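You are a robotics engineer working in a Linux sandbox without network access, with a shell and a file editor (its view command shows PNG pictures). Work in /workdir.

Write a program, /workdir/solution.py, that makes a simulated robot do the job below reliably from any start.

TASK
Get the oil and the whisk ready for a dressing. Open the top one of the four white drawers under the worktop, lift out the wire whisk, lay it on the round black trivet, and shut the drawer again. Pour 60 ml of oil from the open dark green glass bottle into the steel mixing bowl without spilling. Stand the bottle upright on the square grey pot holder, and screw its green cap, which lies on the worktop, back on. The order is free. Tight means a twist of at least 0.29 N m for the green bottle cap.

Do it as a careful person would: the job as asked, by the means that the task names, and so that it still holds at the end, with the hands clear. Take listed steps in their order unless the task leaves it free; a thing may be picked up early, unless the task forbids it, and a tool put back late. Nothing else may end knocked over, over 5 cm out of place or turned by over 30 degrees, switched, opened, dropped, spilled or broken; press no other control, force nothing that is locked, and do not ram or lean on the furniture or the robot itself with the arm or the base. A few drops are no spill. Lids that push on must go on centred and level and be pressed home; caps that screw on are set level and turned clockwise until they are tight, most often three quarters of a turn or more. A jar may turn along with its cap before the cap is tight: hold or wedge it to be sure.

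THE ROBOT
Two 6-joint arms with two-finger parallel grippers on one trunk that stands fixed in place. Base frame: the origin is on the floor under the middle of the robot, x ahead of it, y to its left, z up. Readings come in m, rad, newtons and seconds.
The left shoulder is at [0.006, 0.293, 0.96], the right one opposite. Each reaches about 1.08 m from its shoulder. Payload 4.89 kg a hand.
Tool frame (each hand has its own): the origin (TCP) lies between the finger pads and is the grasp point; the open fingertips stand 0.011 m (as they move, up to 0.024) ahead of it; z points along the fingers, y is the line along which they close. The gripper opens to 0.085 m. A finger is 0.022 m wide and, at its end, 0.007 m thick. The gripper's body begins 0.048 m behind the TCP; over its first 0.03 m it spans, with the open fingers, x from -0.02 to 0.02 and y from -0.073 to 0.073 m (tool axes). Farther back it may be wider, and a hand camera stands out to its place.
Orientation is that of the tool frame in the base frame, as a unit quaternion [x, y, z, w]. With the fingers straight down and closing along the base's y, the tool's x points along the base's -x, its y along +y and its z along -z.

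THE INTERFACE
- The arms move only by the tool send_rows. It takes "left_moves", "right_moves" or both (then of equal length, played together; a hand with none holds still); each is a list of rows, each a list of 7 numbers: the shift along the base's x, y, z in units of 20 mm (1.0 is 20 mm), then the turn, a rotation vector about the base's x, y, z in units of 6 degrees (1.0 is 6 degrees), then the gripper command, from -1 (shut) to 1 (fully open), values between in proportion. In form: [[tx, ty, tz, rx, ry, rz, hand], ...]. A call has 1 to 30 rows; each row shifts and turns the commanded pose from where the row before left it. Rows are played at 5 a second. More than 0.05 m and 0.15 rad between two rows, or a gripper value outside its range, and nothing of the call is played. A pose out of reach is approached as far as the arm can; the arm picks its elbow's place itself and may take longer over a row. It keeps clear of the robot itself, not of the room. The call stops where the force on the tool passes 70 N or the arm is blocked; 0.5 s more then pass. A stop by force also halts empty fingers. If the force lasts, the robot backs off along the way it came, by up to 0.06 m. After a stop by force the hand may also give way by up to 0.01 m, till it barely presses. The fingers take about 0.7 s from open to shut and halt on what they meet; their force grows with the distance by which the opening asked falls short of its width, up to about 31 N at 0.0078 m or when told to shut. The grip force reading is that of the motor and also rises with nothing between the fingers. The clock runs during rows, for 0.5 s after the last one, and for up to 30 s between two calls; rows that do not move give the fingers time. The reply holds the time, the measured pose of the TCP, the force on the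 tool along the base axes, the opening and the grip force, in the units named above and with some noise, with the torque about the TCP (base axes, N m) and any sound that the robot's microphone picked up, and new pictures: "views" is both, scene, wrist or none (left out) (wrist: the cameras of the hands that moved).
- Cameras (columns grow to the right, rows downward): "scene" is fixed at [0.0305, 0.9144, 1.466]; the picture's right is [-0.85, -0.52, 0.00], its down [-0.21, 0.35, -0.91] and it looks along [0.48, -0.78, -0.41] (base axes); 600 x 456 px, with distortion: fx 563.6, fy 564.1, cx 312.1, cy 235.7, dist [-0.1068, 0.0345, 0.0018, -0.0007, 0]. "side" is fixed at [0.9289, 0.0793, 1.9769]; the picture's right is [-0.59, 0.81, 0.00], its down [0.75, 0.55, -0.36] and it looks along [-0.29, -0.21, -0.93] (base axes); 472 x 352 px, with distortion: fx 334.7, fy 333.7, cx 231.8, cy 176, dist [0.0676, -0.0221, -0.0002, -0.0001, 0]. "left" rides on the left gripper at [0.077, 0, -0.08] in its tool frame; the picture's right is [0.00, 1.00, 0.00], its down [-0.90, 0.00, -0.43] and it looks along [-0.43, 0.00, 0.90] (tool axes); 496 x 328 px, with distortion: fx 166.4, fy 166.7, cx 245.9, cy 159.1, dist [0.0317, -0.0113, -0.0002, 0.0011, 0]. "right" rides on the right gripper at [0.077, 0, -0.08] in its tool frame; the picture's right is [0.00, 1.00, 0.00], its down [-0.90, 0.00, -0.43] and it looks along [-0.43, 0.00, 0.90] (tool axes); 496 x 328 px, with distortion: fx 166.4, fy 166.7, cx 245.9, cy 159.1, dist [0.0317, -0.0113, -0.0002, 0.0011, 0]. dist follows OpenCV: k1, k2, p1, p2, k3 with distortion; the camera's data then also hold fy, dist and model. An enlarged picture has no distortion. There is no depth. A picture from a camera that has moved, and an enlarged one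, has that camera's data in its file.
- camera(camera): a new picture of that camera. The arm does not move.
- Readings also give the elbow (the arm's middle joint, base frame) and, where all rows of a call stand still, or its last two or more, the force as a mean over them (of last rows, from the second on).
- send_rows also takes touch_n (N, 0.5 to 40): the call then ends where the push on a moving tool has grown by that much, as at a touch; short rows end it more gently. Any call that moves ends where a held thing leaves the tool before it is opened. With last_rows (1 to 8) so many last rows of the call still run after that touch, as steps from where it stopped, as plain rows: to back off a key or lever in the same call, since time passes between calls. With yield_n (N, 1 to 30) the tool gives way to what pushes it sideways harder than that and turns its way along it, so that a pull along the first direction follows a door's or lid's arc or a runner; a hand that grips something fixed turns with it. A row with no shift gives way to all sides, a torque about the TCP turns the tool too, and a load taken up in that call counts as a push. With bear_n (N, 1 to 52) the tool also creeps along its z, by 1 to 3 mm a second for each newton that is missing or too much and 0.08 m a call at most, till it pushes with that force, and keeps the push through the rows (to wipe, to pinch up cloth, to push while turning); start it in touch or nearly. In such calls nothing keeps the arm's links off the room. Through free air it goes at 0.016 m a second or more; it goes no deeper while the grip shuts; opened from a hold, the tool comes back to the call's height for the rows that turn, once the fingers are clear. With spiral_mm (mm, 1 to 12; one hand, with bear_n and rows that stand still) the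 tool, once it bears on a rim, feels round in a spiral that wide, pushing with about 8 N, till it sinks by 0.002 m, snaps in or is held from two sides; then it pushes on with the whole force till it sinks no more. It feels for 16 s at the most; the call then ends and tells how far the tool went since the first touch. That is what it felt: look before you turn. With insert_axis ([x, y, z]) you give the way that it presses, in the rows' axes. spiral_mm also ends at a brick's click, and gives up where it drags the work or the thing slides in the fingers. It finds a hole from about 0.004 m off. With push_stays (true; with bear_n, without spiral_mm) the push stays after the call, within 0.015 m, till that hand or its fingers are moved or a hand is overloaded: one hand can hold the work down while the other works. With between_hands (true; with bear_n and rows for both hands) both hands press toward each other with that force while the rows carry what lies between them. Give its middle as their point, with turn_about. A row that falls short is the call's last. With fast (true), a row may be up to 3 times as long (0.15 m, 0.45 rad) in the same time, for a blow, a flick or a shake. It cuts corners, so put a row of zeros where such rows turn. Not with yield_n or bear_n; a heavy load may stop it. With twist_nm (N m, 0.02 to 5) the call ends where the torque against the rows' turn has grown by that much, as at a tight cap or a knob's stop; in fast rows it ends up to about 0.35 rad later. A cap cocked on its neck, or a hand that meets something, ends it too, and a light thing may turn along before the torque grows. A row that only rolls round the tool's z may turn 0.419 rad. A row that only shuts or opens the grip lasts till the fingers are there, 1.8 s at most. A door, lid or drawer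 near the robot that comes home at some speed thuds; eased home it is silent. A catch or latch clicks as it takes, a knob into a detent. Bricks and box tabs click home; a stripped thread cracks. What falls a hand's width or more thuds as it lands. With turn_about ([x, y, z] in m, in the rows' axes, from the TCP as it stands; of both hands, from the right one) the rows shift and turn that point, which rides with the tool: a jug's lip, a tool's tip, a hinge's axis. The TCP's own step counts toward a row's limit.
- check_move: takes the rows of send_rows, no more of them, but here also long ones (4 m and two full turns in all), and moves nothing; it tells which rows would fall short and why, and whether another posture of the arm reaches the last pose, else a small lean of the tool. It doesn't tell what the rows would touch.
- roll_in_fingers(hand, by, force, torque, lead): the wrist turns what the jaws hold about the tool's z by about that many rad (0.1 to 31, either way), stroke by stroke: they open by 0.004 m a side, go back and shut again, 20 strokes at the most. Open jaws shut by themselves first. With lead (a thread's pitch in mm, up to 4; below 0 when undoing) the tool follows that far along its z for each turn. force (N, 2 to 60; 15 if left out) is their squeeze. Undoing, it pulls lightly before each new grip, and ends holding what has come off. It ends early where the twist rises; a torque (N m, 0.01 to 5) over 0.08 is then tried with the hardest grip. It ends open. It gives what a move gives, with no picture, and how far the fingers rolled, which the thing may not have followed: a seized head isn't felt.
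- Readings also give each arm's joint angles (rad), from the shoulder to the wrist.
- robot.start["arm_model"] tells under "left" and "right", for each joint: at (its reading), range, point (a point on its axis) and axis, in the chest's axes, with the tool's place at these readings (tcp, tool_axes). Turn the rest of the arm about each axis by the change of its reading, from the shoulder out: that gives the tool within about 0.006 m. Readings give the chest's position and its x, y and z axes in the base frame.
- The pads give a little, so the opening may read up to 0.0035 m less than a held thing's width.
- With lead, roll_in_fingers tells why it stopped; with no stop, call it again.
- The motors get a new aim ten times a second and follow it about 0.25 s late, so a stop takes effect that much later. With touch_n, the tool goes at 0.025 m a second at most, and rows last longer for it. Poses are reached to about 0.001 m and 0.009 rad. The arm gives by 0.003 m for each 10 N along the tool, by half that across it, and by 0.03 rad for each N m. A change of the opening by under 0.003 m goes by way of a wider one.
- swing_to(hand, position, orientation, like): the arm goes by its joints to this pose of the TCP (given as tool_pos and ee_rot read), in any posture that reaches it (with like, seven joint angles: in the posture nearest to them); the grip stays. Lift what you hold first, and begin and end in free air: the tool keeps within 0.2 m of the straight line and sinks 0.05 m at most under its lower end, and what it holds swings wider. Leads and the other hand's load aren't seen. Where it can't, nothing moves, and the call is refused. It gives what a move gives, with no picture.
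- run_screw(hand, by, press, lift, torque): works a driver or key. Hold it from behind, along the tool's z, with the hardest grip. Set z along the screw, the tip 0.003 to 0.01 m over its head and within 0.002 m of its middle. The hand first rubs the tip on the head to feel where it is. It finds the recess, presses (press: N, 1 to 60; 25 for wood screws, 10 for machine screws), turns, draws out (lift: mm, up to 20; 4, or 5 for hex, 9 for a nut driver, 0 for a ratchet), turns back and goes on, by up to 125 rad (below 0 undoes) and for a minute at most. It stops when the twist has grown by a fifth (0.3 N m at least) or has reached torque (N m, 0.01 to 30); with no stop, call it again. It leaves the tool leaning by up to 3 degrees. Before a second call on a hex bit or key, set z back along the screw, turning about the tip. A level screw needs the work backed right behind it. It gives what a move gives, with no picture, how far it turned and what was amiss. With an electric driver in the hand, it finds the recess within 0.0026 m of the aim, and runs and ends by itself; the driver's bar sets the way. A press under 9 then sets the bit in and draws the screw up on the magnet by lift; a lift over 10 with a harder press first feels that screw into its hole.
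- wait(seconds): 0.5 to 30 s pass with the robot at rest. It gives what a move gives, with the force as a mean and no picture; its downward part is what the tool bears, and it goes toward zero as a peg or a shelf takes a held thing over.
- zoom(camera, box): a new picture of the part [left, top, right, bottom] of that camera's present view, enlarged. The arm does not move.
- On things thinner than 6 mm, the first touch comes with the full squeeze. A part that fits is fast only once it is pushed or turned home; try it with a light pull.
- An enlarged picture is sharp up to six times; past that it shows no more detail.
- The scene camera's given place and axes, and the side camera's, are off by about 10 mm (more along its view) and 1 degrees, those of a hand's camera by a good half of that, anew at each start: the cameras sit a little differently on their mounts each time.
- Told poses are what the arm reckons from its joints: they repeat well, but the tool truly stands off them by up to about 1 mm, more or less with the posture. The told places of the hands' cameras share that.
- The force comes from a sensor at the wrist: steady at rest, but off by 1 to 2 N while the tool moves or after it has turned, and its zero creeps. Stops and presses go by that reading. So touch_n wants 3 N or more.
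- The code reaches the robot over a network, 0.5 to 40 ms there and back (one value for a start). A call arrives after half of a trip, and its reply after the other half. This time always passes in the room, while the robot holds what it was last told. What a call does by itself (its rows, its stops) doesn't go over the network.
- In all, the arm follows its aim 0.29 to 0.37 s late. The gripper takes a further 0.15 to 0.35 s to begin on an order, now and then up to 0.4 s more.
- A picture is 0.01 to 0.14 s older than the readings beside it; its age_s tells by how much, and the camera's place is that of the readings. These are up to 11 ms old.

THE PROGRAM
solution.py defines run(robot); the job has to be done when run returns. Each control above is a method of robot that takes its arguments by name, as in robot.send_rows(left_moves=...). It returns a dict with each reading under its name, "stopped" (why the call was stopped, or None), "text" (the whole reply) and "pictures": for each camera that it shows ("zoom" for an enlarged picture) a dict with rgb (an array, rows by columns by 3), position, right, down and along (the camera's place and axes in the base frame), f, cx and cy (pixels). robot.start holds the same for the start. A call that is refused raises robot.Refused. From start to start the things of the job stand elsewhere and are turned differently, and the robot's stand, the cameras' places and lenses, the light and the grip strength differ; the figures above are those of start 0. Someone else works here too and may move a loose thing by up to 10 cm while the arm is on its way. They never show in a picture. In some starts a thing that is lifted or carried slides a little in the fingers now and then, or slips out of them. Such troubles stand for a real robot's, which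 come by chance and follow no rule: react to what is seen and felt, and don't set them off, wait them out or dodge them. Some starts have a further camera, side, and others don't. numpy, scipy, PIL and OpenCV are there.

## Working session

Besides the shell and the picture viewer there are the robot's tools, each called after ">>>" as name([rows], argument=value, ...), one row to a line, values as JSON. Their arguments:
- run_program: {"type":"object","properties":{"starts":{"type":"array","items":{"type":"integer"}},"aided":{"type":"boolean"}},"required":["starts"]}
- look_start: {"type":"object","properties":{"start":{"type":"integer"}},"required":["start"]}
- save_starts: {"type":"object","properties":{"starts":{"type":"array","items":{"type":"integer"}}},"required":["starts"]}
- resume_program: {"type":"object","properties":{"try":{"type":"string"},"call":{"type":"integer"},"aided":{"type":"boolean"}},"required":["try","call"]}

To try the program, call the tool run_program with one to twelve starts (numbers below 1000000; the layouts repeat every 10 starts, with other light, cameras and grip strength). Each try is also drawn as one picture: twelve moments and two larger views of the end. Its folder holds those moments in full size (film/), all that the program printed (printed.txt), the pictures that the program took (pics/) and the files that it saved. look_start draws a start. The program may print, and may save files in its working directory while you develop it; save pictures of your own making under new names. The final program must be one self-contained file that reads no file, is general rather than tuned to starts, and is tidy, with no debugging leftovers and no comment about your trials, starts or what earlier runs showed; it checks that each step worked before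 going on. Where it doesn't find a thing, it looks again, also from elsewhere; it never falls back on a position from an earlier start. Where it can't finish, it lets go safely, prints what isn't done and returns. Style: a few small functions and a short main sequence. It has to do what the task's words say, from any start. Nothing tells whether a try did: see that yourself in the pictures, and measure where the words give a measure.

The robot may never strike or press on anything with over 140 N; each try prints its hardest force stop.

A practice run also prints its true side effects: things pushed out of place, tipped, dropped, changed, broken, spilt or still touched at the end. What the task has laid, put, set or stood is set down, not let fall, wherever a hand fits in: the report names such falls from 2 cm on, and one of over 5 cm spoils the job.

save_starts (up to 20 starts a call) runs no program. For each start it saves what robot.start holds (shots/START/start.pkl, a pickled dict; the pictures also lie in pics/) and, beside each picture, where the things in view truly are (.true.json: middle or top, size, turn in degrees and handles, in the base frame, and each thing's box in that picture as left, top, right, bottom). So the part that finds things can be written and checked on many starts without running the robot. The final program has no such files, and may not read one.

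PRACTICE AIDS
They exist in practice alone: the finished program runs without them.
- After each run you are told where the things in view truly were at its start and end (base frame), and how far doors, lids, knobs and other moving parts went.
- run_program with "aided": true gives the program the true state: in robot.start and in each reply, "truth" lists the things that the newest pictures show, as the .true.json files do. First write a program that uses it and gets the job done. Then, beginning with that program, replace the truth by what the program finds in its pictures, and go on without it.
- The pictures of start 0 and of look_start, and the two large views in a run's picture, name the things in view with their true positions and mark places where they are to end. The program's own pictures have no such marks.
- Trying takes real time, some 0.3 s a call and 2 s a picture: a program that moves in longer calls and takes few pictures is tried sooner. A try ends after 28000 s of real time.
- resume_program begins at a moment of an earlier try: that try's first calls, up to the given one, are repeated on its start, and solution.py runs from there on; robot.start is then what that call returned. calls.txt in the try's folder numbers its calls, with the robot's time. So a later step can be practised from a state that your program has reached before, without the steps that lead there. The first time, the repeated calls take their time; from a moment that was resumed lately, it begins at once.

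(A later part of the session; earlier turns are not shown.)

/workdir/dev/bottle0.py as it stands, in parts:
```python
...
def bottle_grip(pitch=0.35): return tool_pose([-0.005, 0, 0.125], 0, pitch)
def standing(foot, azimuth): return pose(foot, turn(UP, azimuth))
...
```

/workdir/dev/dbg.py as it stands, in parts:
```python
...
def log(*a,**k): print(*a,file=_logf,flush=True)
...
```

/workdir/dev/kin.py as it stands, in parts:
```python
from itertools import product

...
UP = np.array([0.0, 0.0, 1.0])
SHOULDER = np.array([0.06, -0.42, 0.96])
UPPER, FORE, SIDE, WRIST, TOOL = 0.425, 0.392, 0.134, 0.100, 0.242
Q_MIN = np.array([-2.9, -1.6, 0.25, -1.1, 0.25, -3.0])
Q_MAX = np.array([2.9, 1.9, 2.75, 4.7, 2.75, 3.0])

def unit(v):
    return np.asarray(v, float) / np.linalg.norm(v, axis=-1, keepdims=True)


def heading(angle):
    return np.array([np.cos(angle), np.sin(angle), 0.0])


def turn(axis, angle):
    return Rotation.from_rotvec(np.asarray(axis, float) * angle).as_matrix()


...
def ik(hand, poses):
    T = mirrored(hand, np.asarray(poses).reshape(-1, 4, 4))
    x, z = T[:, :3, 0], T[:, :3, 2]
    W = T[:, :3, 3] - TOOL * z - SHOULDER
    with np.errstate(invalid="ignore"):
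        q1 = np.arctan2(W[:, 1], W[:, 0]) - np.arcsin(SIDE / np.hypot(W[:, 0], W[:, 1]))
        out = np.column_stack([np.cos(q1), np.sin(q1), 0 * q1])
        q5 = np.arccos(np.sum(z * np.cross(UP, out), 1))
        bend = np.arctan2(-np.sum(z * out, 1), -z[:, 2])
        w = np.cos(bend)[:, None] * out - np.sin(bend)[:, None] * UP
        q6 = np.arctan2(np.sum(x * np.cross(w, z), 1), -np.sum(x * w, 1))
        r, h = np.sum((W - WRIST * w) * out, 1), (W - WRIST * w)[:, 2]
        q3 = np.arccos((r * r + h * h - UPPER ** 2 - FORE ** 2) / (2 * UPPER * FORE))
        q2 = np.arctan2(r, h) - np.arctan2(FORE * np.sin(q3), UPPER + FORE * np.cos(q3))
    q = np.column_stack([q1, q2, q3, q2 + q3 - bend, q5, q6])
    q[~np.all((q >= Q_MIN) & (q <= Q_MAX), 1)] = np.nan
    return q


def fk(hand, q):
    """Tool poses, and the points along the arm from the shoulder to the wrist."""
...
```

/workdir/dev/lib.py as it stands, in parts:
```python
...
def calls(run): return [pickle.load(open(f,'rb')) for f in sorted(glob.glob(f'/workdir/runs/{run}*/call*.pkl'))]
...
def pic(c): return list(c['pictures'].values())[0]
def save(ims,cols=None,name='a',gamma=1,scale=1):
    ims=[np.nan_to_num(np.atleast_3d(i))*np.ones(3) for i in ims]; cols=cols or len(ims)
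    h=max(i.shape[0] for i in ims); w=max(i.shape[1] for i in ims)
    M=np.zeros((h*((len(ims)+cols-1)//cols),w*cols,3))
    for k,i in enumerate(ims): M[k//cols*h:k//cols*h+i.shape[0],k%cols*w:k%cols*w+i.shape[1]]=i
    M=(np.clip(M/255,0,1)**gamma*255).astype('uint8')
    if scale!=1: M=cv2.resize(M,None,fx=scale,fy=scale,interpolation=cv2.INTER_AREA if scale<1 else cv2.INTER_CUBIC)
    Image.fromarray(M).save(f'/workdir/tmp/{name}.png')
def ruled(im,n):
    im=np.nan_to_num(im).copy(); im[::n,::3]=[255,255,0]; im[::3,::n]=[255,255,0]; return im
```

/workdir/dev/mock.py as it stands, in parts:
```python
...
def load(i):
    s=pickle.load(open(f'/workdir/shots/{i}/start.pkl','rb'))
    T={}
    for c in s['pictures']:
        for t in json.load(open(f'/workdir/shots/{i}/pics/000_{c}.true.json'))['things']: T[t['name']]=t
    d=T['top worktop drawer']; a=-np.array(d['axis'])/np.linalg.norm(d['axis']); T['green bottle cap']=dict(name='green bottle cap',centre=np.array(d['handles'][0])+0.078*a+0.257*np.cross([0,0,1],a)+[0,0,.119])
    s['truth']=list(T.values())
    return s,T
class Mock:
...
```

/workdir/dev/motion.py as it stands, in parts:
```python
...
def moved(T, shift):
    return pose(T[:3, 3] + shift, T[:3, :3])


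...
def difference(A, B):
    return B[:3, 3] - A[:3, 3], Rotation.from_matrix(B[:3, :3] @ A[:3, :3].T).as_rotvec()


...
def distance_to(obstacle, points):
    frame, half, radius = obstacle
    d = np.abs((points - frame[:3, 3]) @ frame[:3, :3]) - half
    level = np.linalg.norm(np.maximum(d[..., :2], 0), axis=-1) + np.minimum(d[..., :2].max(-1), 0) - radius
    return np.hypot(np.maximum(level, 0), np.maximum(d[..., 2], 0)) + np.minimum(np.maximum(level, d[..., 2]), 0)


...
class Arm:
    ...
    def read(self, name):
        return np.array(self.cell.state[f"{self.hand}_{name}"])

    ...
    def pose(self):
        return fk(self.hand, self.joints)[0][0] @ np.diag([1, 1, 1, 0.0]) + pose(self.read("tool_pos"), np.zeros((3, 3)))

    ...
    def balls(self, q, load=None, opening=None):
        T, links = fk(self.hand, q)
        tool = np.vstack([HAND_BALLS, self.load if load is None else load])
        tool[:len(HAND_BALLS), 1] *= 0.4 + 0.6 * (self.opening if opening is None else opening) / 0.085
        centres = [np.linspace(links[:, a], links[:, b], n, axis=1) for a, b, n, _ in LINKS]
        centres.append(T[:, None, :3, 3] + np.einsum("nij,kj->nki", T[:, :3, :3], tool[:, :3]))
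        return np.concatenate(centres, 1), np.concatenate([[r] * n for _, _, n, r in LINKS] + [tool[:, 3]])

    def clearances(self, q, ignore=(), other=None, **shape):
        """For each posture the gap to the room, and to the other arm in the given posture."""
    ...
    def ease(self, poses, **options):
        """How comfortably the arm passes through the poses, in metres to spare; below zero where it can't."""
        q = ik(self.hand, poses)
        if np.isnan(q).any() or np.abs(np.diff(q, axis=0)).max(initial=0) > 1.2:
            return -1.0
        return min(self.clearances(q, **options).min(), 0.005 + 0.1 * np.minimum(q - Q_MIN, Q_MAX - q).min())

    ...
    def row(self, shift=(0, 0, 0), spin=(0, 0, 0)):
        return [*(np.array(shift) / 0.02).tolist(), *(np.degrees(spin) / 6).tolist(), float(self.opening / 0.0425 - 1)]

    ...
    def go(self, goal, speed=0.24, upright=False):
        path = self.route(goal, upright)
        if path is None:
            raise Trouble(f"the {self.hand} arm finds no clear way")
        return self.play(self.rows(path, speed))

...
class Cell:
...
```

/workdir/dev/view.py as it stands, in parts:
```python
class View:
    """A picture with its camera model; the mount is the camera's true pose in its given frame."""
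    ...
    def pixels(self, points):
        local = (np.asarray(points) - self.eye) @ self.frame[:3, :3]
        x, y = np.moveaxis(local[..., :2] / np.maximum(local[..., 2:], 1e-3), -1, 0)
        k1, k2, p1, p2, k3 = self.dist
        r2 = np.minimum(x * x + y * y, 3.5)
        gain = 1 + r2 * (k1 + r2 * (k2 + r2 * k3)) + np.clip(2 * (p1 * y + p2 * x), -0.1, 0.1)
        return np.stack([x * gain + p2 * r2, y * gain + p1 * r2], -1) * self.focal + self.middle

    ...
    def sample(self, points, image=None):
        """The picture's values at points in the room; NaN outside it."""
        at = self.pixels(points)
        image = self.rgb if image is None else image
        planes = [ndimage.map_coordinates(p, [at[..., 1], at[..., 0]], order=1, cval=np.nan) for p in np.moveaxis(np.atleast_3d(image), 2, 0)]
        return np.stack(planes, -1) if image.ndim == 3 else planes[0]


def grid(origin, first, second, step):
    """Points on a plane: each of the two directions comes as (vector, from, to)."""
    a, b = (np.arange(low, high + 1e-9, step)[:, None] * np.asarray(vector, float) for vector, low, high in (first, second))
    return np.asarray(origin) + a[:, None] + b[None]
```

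View /workdir/tmp/a.png

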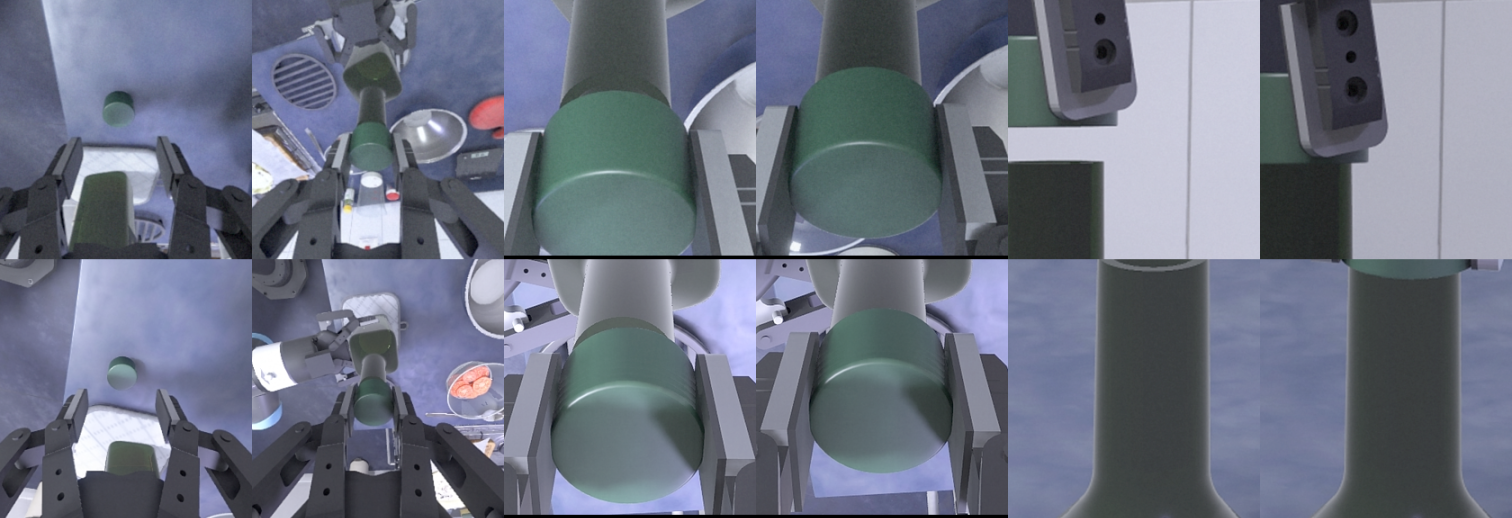

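```bash
cd /workdir/dev; cat ../runs/007*/log.txt | grep -v "^{\|zoom\|camera" | cut -d']' -f4- | cut -c8- | sort | uniq -c; cat > t.py <<'E'
from lib import *
exec(open('bottle0.py').read())
G=standing([0.777,0.15,0.882],np.radians(40))@bottle_grip()
for d in (0,0.01,0.08): print(np.degrees(ik('left',moved(G,-d*heading(np.radians(40))))))
E
python3 t.py
cat > e5.py <<'E'
def run(robot):
    cell=Cell(robot); L,R=cell.arms
    rng=np.random.default_rng(int(robot.start['left_tool_pos'][1]*1e4))
    L.go(fk('left',[-1.3,-0.2,1.3,1.1,1.57,0])[0][0])
    R.go(fk('right',[-0.3,0.3,1.5,2.2,1.57,0])[0][0])
    q0=R.joints; out=[]
    while len(out)<260:
        q=rng.uniform([-0.6,-0.9,0.25,-1.1,0.25,-3],[0.6,1.4,2.75,4.7,2.75,3])
        T=fk('right',q)[0][0]
        if T[2,2]>0.2 or T[2,3]<0.74: continue
        Q=np.linspace(q0,q,31); P=fk('right',Q)[0]
        if R.clearances(Q,other=L.joints).min()<0.0: continue
        try: r=robot.check_move(right_moves=[R.row(*difference(A,B)) for A,B in zip(P,P[1:])])
        except robot.Refused as e: log(e); continue
        out.append((Q,r['text']))
    pickle.dump(out,open('probe.pkl','wb'))
E
cat kin.py motion.py view.py dbg.py e5.py > ../solution.py
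```

```text
     14 
    195  
      1   left hand out of reach, approached as far as the arm can: row 1 (row 1: the arm can't take that pose from this posture; short by 0.0 m and 0.07 rad)
      1   left hand out of reach, approached as far as the arm can: row 1 (row 1: the arm would meet the robot's body; short by 0.007 m and 0.0 rad)
      1  stopped in row 10 (left hand): the force on the tool changed by as much as was asked; the commanded pose now lies on the row's line, as far along as the tool got stopped in row 10 (left hand): the force on the tool changed by as much as was asked; the commanded pose now lies on the row's line, as far along as the tool got
      2  stopped in row 8 (left hand): the force on the tool changed by as much as was asked; the commanded pose now lies on the row's line, as far along as the tool got stopped in row 8 (left hand): the force on the tool changed by as much as was asked; the commanded pose now lies on the row's line, as far along as the tool got
      2  stopped in row 9 (left hand): the force on the tool changed by as much as was asked; the commanded pose now lies on the row's line, as far along as the tool got stopped in row 9 (left hand): the force on the tool changed by as much as was asked; the commanded pose now lies on the row's line, as far along as the tool got
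[[ 26.5657  44.4591  84.6051 176.5168 149.5294  38.3471]]
[[ 27.3542  44.024   85.2572 175.8088 150.1061  39.4171]]
[[ 33.0537  41.0966  89.0418 168.7458 153.9725  48.375 ]]
```

>>> run_program(starts=[2,12,22], aided=true)

```text
start 2: the program ran to its end; ended at 16 s after 262 calls; force stops 0; side effects: none; picture: runs/008_start2/film.png
truly, at the start (base frame, m): top worktop drawer middle [0.918, -0.247, 0.746], slid to 0.0 (shut 0.0, open 0.475); trivet middle [0.799, -0.339, 0.879], turned 3.0 degrees; olive oil bottle middle [0.881, 0.206, 1.016], turned 70.0 degrees; steel mixing bowl middle [1.02, -0.05, 0.922], turned -90.0 degrees; pot holder middle [0.8, -0.13, 0.876], turned -90.0 degrees
truly, at the end (base frame, m): top worktop drawer middle [0.918, -0.247, 0.746], slid to 0.0 (shut 0.0, open 0.475); trivet middle [0.799, -0.339, 0.879], turned 3.0 degrees; olive oil bottle middle [0.881, 0.206, 1.016], turned 70.0 degrees; steel mixing bowl middle [1.02, -0.05, 0.922], turned -90.0 degrees; pot holder middle [0.8, -0.13, 0.876], turned -90.0 degrees; oven temperature dial middle [0.862, -0.565, 0.808], turned to 0.0 degrees (shut 0.0, open 280.0); oven timer dial middle [0.862, -0.627, 0.808], turned to 0.0 degrees (shut 0.0, open 300.0); onion piece middle [0.999, -0.706, 0.927], turned -90.0 degrees; mushroom piece middle [1.029, -0.703, 0.928], turned -90.0 degrees; courgette piece middle [1.047, -0.694, 0.928], turned -90.0 degrees; aubergine piece middle [1.027, -0.73, 0.928], turned -90.0 degrees; tomato slice middle [1.054, -0.342, 0.882], turned 156.0 degrees; courgette piece middle [0.996, -0.767, 0.929], turned -90.0 degrees; tomato slice middle [1.067, -0.35, 0.887], turned 80.0 degrees; tomato slice middle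 [1.049, -0.32, 0.877], turned 9.0 degrees; aubergine piece middle [1.057, -0.718, 0.929], turned -90.0 degrees
truly, parts that move: top worktop drawer slides from 0 (shut) to 475 (open) mm: 0 at the start, 0 to 0 on the way, 0 at the end; oven temperature dial turns from 0 (shut) to 280 (open) degrees: 0 at the start, 0 to 0 on the way, 0 at the end; oven timer dial turns from 0 (shut) to 300 (open) degrees: 0 at the start, 0 to 0 on the way, 0 at the end

start 12: the program ran to its end; ended at 10 s after 262 calls; force stops 0; side effects: none; picture: runs/008_start12/film.png
truly, at the start (base frame, m): top worktop drawer middle [0.918, -0.247, 0.746], slid to 0.0 (shut 0.0, open 0.475); trivet middle [0.799, -0.339, 0.879], turned 3.0 degrees; olive oil bottle middle [0.881, 0.206, 1.016], turned 70.0 degrees; steel mixing bowl middle [1.02, -0.05, 0.922], turned -90.0 degrees; pot holder middle [0.8, -0.13, 0.876], turned -90.0 degrees
truly, at the end (base frame, m): top worktop drawer middle [0.918, -0.247, 0.746], slid to 0.0 (shut 0.0, open 0.475); trivet middle [0.799, -0.339, 0.879], turned 3.0 degrees; olive oil bottle middle [0.881, 0.206, 1.016], turned 70.0 degrees; steel mixing bowl middle [1.02, -0.05, 0.922], turned -90.0 degrees; pot holder middle [0.8, -0.13, 0.876], turned -90.0 degrees; oven temperature dial middle [0.862, -0.565, 0.808], turned to 0.0 degrees (shut 0.0, open 280.0); oven timer dial middle [0.862, -0.627, 0.808], turned to 0.0 degrees (shut 0.0, open 300.0); onion piece middle [0.999, -0.706, 0.927], turned -90.0 degrees; courgette piece middle [0.993, -0.733, 0.926], turned -90.0 degrees; mushroom piece middle [1.029, -0.703, 0.928], turned -90.0 degrees; courgette piece middle [0.972, -0.761, 0.927], turned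 -90.0 degrees; courgette piece middle [1.055, -0.673, 0.928], turned -90.0 degrees; courgette piece middle [1.047, -0.694, 0.928], turned -90.0 degrees; aubergine piece middle [1.027, -0.73, 0.928], turned -90.0 degrees; tomato slice middle [1.054, -0.342, 0.882], turned 156.0 degrees; onion piece middle [0.97, -0.784, 0.926], turned -90.0 degrees
truly, parts that move: top worktop drawer slides from 0 (shut) to 475 (open) mm: 0 at the start, 0 to 0 on the way, 0 at the end; oven temperature dial turns from 0 (shut) to 280 (open) degrees: 0 at the start, 0 to 0 on the way, 0 at the end; oven timer dial turns from 0 (shut) to 300 (open) degrees: 0 at the start, 0 to 0 on the way, 0 at the end

start 22: the program ran to its end; ended at 14 s after 262 calls; force stops 0; side effects: none; picture: runs/008_start22/film.png
truly, at the start (base frame, m): top worktop drawer middle [0.918, -0.247, 0.746], slid to 0.0 (shut 0.0, open 0.475); trivet middle [0.799, -0.339, 0.879], turned 3.0 degrees; olive oil bottle middle [0.881, 0.206, 1.016], turned 70.0 degrees; steel mixing bowl middle [1.02, -0.05, 0.922], turned -90.0 degrees; pot holder middle [0.8, -0.13, 0.876], turned -90.0 degrees
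truly, at the end (base frame, m): top worktop drawer middle [0.918, -0.247, 0.746], slid to 0.0 (shut 0.0, open 0.475); trivet middle [0.799, -0.339, 0.879], turned 3.0 degrees; olive oil bottle middle [0.881, 0.206, 1.016], turned 70.0 degrees; steel mixing bowl middle [1.02, -0.05, 0.922], turned -90.0 degrees; pot holder middle [0.8, -0.13, 0.876], turned -90.0 degrees; oven temperature dial middle [0.862, -0.565, 0.808], turned to 0.0 degrees (shut 0.0, open 280.0); oven timer dial middle [0.862, -0.627, 0.808], turned to 0.0 degrees (shut 0.0, open 300.0); onion piece middle [0.999, -0.706, 0.927], turned -90.0 degrees; courgette piece middle [0.993, -0.733, 0.926], turned -90.0 degrees; mushroom piece middle [1.029, -0.703, 0.928], turned -90.0 degrees; courgette piece middle [1.055, -0.673, 0.928], turned -90.0 degrees; courgette piece middle [1.047, -0.694, 0.928], turned -90.0 degrees; aubergine piece middle [1.027, -0.73, 0.928], turned -90.0 degrees; tomato slice middle [1.054, -0.342, 0.882], turned 156.0 degrees; courgette piece middle [0.996, -0.767, 0.929], turned -90.0 degrees; tomato slice middle [1.067, -0.35, 0.887], turned 80.0 degrees
truly, parts that move: top worktop drawer slides from 0 (shut) to 475 (open) mm: 0 at the start, 0 to 0 on the way, 0 at the end; oven temperature dial turns from 0 (shut) to 280 (open) degrees: 0 at the start, 0 to 0 on the way, 0 at the end; oven timer dial turns from 0 (shut) to 300 (open) degrees: 0 at the start, 0 to 0 on the way, 0 at the end
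```

```bash
cd /workdir/dev; cat > t.py <<'E'
from lib import *
from mock import Mock
import re,collections
cell=Cell(Mock(globals(),2)); L,R=cell.arms
D=sum([pickle.load(open(f,'rb')) for f in glob.glob('../runs/008*/probe.pkl')],[])
print(collections.Counter(re.sub(r'[\d.]+|row \d+, ','',t)[:110] for Q,t in D).most_common(8))
ok=[];bad=[]
for Q,t in D:
    m=re.search(r'\(row (\d+): ([^;]*);',t)
    if not m: ok+=list(Q[10:])
    else:
        k=int(m[1]); ok+=list(Q[max(0,k-8):k])
        if 'meet' in m[2] and 'other' not in m[2]: bad.append(Q[k])
ok=np.array(ok);bad=np.array(bad); print(len(ok),len(bad))
def feats(q):
    c,r=R.balls(q); T,links=fk('right',q)
    def seg(a,b,P):
        d=(b-a)[:,None]; s=np.clip(np.sum((P-a[:,None])*d,2)/np.sum(d*d,2),0,1); return np.linalg.norm(P-a[:,None]-s[...,None]*d,axis=2)
    fore=seg(links[:,2],links[:,3],c); up=seg(links[:,0],links[:,1],c); base=seg(np.tile(SHOULDER,(len(q),1)),np.tile(SHOULDER-0.16*UP,(len(q),1)),c)
    return np.column_stack([fore[:,29:32].min(1),fore[:,32],fore[:,33],(fore-r)[:,34:].min(1),(up-r)[:,20:].min(1),(base-r)[:,20:].min(1),(distance_to(cell.obstacles['trunk'],c)-r).min(1)])
fo,fb=feats(ok),feats(bad)
print(fo.min(0),np.percentile(fo,0.1,axis=0))
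for q,f in list(zip(bad,fb))[:45]: print(np.degrees(q).round(),(f*1000).round())
print(feats(np.radians([[ 27.3542,44.024,85.2572,175.8088,150.1061,39.4171]])))
E
python3 t.py
```

```text
[('every row is in reach', 710), ("right hand would fall short: ,  (row : the arm would meet the robot's body; short by  m and  rad; no clear pos", 11), ("right hand would fall short:  (row : the arm would meet the robot's body; short by  m and  rad; no clear postu", 9), ("right hand would fall short: , ,  (row : the arm would meet the robot's body; short by  m and  rad; no clear p", 9), ("right hand would fall short: , , ,  (row : the arm would meet the robot's body; short by  m and  rad; no clear", 6), ("right hand would fall short: row  (row : the arm would meet the robot's body; short by  m and  rad; no clear p", 4), ("right hand would fall short: , , , , ,  (row : the arm would meet the robot's body; short by  m and  rad; no c", 3), ("right hand would fall short: , , , , ,  (row : the arm would meet the robot's body; short by  m and  rad; anot", 3)]
15470 68
[0.0567 0.0369 0.0118 0.008  0.0531 0.0913 0.0042] [0.0967 0.0947 0.0309 0.0514 0.0756 0.1239 0.027 ]
[  5.   2.  66.  -6. 145.  23.] [ 94.  90.  33.  58. 267. 467.  88.]
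[-33.  -5.  63.  27. 149.  45.] [123. 129. 101.  69. 299. 535.  88.]
[ 26. -15.  35.  22. 147.  98.] [122. 127. 169.  61. 319. 624.  88.]
[  -7.  -28.  135.   62.   73. -118.] [191. 263. 241. 221.  73. 172.  88.]
[ 10. -30.  36.   2. 128. 112.] [115. 110. 173.  48. 237. 557.  88.]
[  24.  -42.  109.   10.  134. -136.] [122. 121. 171.  60. 200. 239.  88.]
[ 28. -21.  40.  28.  39. -87.] [210. 297. 253. 265. 314. 634.  88.]
[-26. -21. 134.  59.  79. -47.] [186. 254. 188. 239.  79. 161.  88.]
[  27.   -7.   35.   -1.  118. -139.] [119. 112. 163.  43. 209. 512.  88.]
[ 29. -15. 105. 125. 148.  61.] [123. 134. 161.  73. 312. 450.  88.]
[ -9. -19.  51.  -3. 120. 113.] [114. 106. 179.  45. 197. 481.  88.]
[  7. -44.  34.   2. 140. 114.] [107. 104. 156.  36. 264. 581.  88.]
[-15. -34.  38.  -3.  60. -49.] [191. 237. 159. 210. 205. 554.  88.]
[-24.  43.  39.   1. 140.  32.] [104. 101.  56.  56. 254. 547.  88.]
[  9. -20.  16. -20. 104. 159.] [111. 102. 172.  36. 125. 546.  88.]
[ 13. -17.  54. -13. 102.  61.] [123. 115. 176.  49. 143. 458.  88.]
[ -9. -28. 126.  16. 101. -15.] [166. 175. 101. 139.  47. 172.  88.]
[-20. -32.  38. 241. 121.  -3.] [140. 181. 138. 137. 253. 667.  88.]
[ 11. -18.  57. -45.  29. 114.] [194. 281. 317. 257. 236. 590.  88.]
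[ 25. -42.  64. -30.  95. 157.] [123. 120. 173.  51. 135. 469.  88.]
[ -14.  -37.   96.  113.  147. -143.] [124. 135. 174.  76. 323. 498.  88.]
[ -8. -31.  80.  17. 142.  81.] [123. 126. 145.  55. 266. 419.  88.]
[ -10.   27.  141.   63.  153. -110.] [119. 127. 134.  66. 195. 121.  14.]
[  4.  31.  98. 157. 148.  48.] [124. 134. 146.  73. 330. 487.  88.]
[ -3.   3.  71.  -9. 118. -62.] [105.  94.  45.  34. 182. 416.  88.]
[ -11.  -21.   93.   15.  137. -119.] [125. 126. 150.  58. 286. 327.  88.]
[-15. -29.  33.  -3. 113.  61.] [123. 115. 152.  39. 202. 514.  88.]
[ 22. -42.  70.  83.  33. 130.] [212. 306. 334. 290. 324. 619.  88.]
[  3. -39.  84.   3. 118. -87.] [125. 120. 101.  53. 210. 344.  88.]
[ 28. -43. 119.  -1. 111.  84.] [127. 121. 180.  52. 104. 214.  88.]
[ -1. -11. 150. 150. 147.  48.] [124. 135. 148.  74. 130. 169.  88.]
[ 20.  -6. 132. 161. 150. -94.] [121. 130. 112.  77. 225. 285.  88.]
[ -9.  42.  63.  13. 144. 103.] [118. 120. 165.  52. 292. 494.  88.]
[-21.  15.  55.   2. 120.  93.] [122. 116. 173.  48. 217. 465.  88.]
[-21.  57.  42.  17. 141.  93.] [124. 126. 163.  57. 289. 578.  88.]
[-20.  -4.  43. -19. 149.  11.] [ 73.  68.  19.  37. 249. 558.  88.]
[-22. -31. 124.  38.  78. -28.] [187. 245. 169. 220.  76. 169.  88.]
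[ -1.  -9.  55.   1. 116.  57.] [126. 120. 144.  45. 209. 452.  88.]
[ -19.  -30.   69.   -4.  115. -102.] [117. 108. 110.  33. 203. 402.  88.]
[ 24.  26.  60.  33. 151.  80.] [121. 129. 157.  65. 334. 545.  88.]
[ -6.  52.  99. 254. 146.  -3.] [ 97. 118.  83.  70. 247. 471.  88.]
[ -6. -26. 119.  27. 148.  83.] [124. 130. 158.  64. 181. 220.  88.]
[-17.  53.  97. 166. 148.  57.] [123. 134. 156.  72. 334. 484.  88.]
[ 26.  16.  62.  -9. 105.  28.] [126. 119. 135.  44. 148. 444.  88.]
[  4. -19. 134.  57.  99.  54.] [170. 220. 239. 167.  79.  95.  88.]
[[0.1213 0.1306 0.13   0.0717 0.3431 0.5537 0.088 ]]
```

```bash
cd /workdir/dev; python3 - <<'E'
s=open('kin.py').read()
s=s.replace("Q_MIN = np.array([-2.9, -1.6, 0.25, -1.1, 0.25, -3.0])","Q_MIN = np.array([-2.9, -1.6, 0.2, 0.45, 0.25, -3.0])").replace("Q_MAX = np.array([2.9, 1.9, 2.75, 4.7, 2.75, 3.0])","Q_MAX = np.array([2.9, 1.9, 2.6, 4.0, 2.47, 3.0])")
s=s.replace("    q[~np.all((q >= Q_MIN) & (q <= Q_MAX), 1)] = np.nan\n    return q\n","    q[~(leeway(q) >= 0)] = np.nan\n    return q\n")
s=s.replace("def ik(",'''def leeway(q):
    """How far postures are from a joint's end and from folding the hand into the upper arm."""
    return np.minimum(np.minimum(q - Q_MIN, Q_MAX - q).min(1), 1.1 - q[:, 2] + q[:, 3])


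def ik(''')
open('kin.py','w').write(s)
s=open('motion.py').read()
s=s.replace("np.minimum(q - Q_MIN, Q_MAX - q).min())","leeway(q).min())")
open('motion.py','w').write(s)
E
cat > calib.py <<'E'


def level_grid(middle, height, reach, step):
    return grid([middle[0], middle[1], height], ([1, 0, 0], -reach, reach), ([0, 1, 0], -reach, reach), step)


def blur(image, sigma):
    return cv2.GaussianBlur(np.asarray(image, np.float32), (0, 0), sigma)


def brightness(view):
    return np.log(view.rgb.mean(2) + 10)


def common_rays(first, second, middle):
    """Pairs of rays, each in its camera's frame, to features on the worktop that both pictures show."""
    points = level_grid(middle, 0.88, 0.55, 0.003)
    maps, seen = [], True
    for view in (first, second):
        flat = view.sample(points, brightness(view))
        seen = seen & np.isfinite(flat) & (view.pixels(points)[..., 1] < view.middle[1] + 20)
        flat = np.nan_to_num(flat, nan=4.0)
        detail = blur(flat, 1) - blur(flat, 6)
        maps.append(np.clip(128 + 60 * detail / np.sqrt(blur(detail ** 2, 8) + 0.003), 0, 255).astype(np.uint8))
    corners = cv2.goodFeaturesToTrack(maps[0], 300, 0.03, 5, mask=cv2.erode(seen.astype(np.uint8), np.ones((15, 15))), blockSize=7)
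    if corners is None:
        return np.zeros((2, 0, 3))
    there, found, _ = cv2.calcOpticalFlowPyrLK(*maps, corners, None, winSize=(13, 13), maxLevel=3)
    patch = lambda image, at: cv2.getRectSubPix(image, (13, 13), at[0].tolist())
    alike = np.array([ok[0] and cv2.matchTemplate(patch(maps[0], a), patch(maps[1], b), cv2.TM_CCOEFF_NORMED)[0, 0] > 0.85
                      for a, b, ok in zip(corners, there, found)], bool)
    return np.array([unit(points[0, 0] + 0.003 * at[alike, 0] @ [[0, 1, 0], [1, 0, 0]] - view.eye) @ view.frame[:3, :3]
                     for at, view in ((corners, first), (there, second))])


def solve_mount(pictures, middle):
    """The camera's offset on its mount, such that the rays to a feature from different poses meet."""
    mount = lambda x: pose(0.005 * x[:3], turn(x[3:], 0.008))
    x = np.zeros(6)
    for _ in range(2):
        pairs = [(a.given, b.given, common_rays(a, b, middle)) for a, b in combinations([View(p, mount(x)) for p in pictures], 2)]

        def misses(x):
            out = [0.5 * x]
            for A, B, (rays_a, rays_b) in pairs:
                A, B = A @ mount(x), B @ mount(x)
                base, a, b = unit(B[:3, 3] - A[:3, 3]), rays_a @ A[:3, :3].T, rays_b @ B[:3, :3].T
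                spread = np.hypot(np.linalg.norm(np.cross(a, base), axis=1), np.linalg.norm(np.cross(b, base), axis=1))
                out.append(np.cross(a, b) @ base / spread / 0.0012)
            return np.concatenate(out)

        for loss in ("soft_l1", "cauchy"):
            x = optimize.least_squares(misses, x, loss=loss).x
    solve_mount.info = [len(p[2][0]) for p in pairs], np.median(np.abs(misses(x))).round(2)
    return mount(x)
E
sed -i 's/^from itertools import product/from itertools import combinations, product/' kin.py; echo kin motion view calib > parts.txt
cat > t.py <<'E'
from lib import *
import time
ims=[];M={}
for i in range(10,20):
    s,T=load(i); C=calls(f'005_start{i}')
    for h,ks in (('left',(0,5,7)),('right',(2,9,11))):
        P=[pic(C[k]) for k in ks]
        t=time.time(); m=solve_mount(P,T['pot holder']['centre']); t=time.time()-t; info=solve_mount.info
        m2=solve_mount([pic(C[k]) for k in (ks[0],ks[1]-1,ks[2]-1)],T['pot holder']['centre'])
        f=lambda m:np.r_[m[:3,3]*1000,np.degrees(Rotation.from_matrix(m[:3,:3]).as_rotvec())].round(2)
        print(i,h,f(m),f(m2)-f(m),*info,round(t,1)); M[i,h]=m
        c=C[ks[0]+1]; st=c['state']; Tt=fk(h,np.delete(st[h+'_joint angles'],2))[0][0]; Tt[:3,3]=st[h+'_tool_pos']
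        im=View(pic(c),m).sample(grid(Tt[:3,3]+0.011*Tt[:3,0],(-Tt[:3,2],-0.021,0.009),(Tt[:3,1],-0.0525,0.0525),0.0002))
        im=ruled(im,50); im[::3,475]=[255,0,0]; im[::3,50]=[255,0,0]
        ims.append(np.hstack([im[:,:90],im[:,-90:]]))
pickle.dump(M,open('../tmp/mounts.pkl','wb'))
save(ims,7,gamma=0.5)
E
python3 t.py
```

```text
10 left [ 2.58  4.54 -7.41 -0.07 -0.53 -0.68] [-3.79 -0.91  8.36 -0.06 -0.02  0.68] [92, 94, 73] 0.93 0.4
10 right [ -1.22  -0.02 -11.71  -0.05   0.16   0.26] [ 0.28 -0.17 -0.85 -0.04 -0.05  0.05] [58, 49, 78] 0.79 0.3
11 left [-5.36  0.11 -3.2  -0.04  0.24  0.43] [-0.05  0.18 -1.44 -0.09 -0.16  0.51] [97, 44, 51] 1.1 0.4
11 right [ 0.63  0.77 -2.18 -0.07  0.27 -0.51] [ 0.46 -0.22  1.49  0.07  0.    0.1 ] [71, 60, 86] 1.08 0.4
12 left [ 6.93  2.52  7.24 -0.49 -0.29  1.5 ] [ 1.68  0.44 -5.86 -0.12 -0.01 -0.05] [105, 63, 77] 0.71 0.4
12 right [ 3.18 -2.3  -1.44  0.45  0.01 -0.29] [-0.09 -0.55  1.68 -0.03  0.02  0.03] [139, 73, 57] 0.85 0.4
13 left [ 2.88  4.5   6.03  0.04  0.6  -1.02] [-0.15  0.33 -0.89  0.04  0.12 -0.26] [75, 22, 34] 0.75 0.4
13 right [-3.26 -1.95 -7.21 -0.38 -0.04  0.22] [-1.03  0.31  0.45  0.06  0.08  0.08] [139, 127, 111] 0.88 0.4
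14 left [-1.11 -2.44  0.8  -0.02  0.5  -0.74] [ 0.89  3.42 -5.5   0.01 -0.07  0.31] [129, 31, 36] 0.9 0.4
14 right [ 3.05  1.65 -8.55  0.2   0.08  0.74] [-1.13  1.25 -0.28  0.17  0.04  0.08] [99, 74, 76] 0.94 0.4
15 left [  1.96  -8.49 -11.23  -0.36   0.41   0.13] [ 0.78  1.24  1.07  0.04 -0.14  0.39] [109, 33, 42] 0.9 0.4
15 right [ 3.28 -5.77 -5.99  0.1   0.04  0.09] [-0.84  0.61  1.21  0.12  0.06  0.09] [124, 106, 81] 0.87 0.4
16 left [-0.81  0.27  3.39  0.88  0.06  0.04] [-0.36  1.44 -1.76  0.02  0.21 -0.22] [98, 32, 30] 1.02 0.4
16 right [  3.37   5.81 -17.76   0.12   0.68  -0.03] [-0.23 -0.41 -0.38 -0.09  0.04 -0.06] [67, 148, 119] 1.07 0.4
17 left [ 6.09  3.78  0.48 -0.58 -0.3   0.11] [-0.96 -0.54  1.11 -0.02  0.08 -0.02] [84, 88, 57] 0.93 0.4
17 right [-0.12  0.8  -7.29  0.03 -0.41  0.55] [ 0.28 -0.14 -0.79 -0.02 -0.02 -0.04] [68, 54, 63] 1.98 0.4
18 left [  3.16  -8.73 -10.04  -0.44  -0.1    0.02] [-0.57  3.26  8.07  0.67  0.19 -0.63] [93, 34, 53] 1.35 0.4
18 right [ 4.84 -5.23 -6.72 -0.67  0.33 -0.44] [-1.23  0.37  0.7   0.06  0.15 -0.07] [60, 58, 75] 1.13 0.3
19 left [-4.34 -5.22 25.11  0.35  0.41 -0.42] [  2.2    7.67 -17.    -0.14  -0.47   0.99] [68, 31, 58] 1.13 0.4
19 right [-6.77 -5.89 -4.22  0.54  0.48  0.04] [ 0.37  2.09 -0.52  0.19 -0.04  0.02] [71, 68, 84] 1.42 0.4
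```

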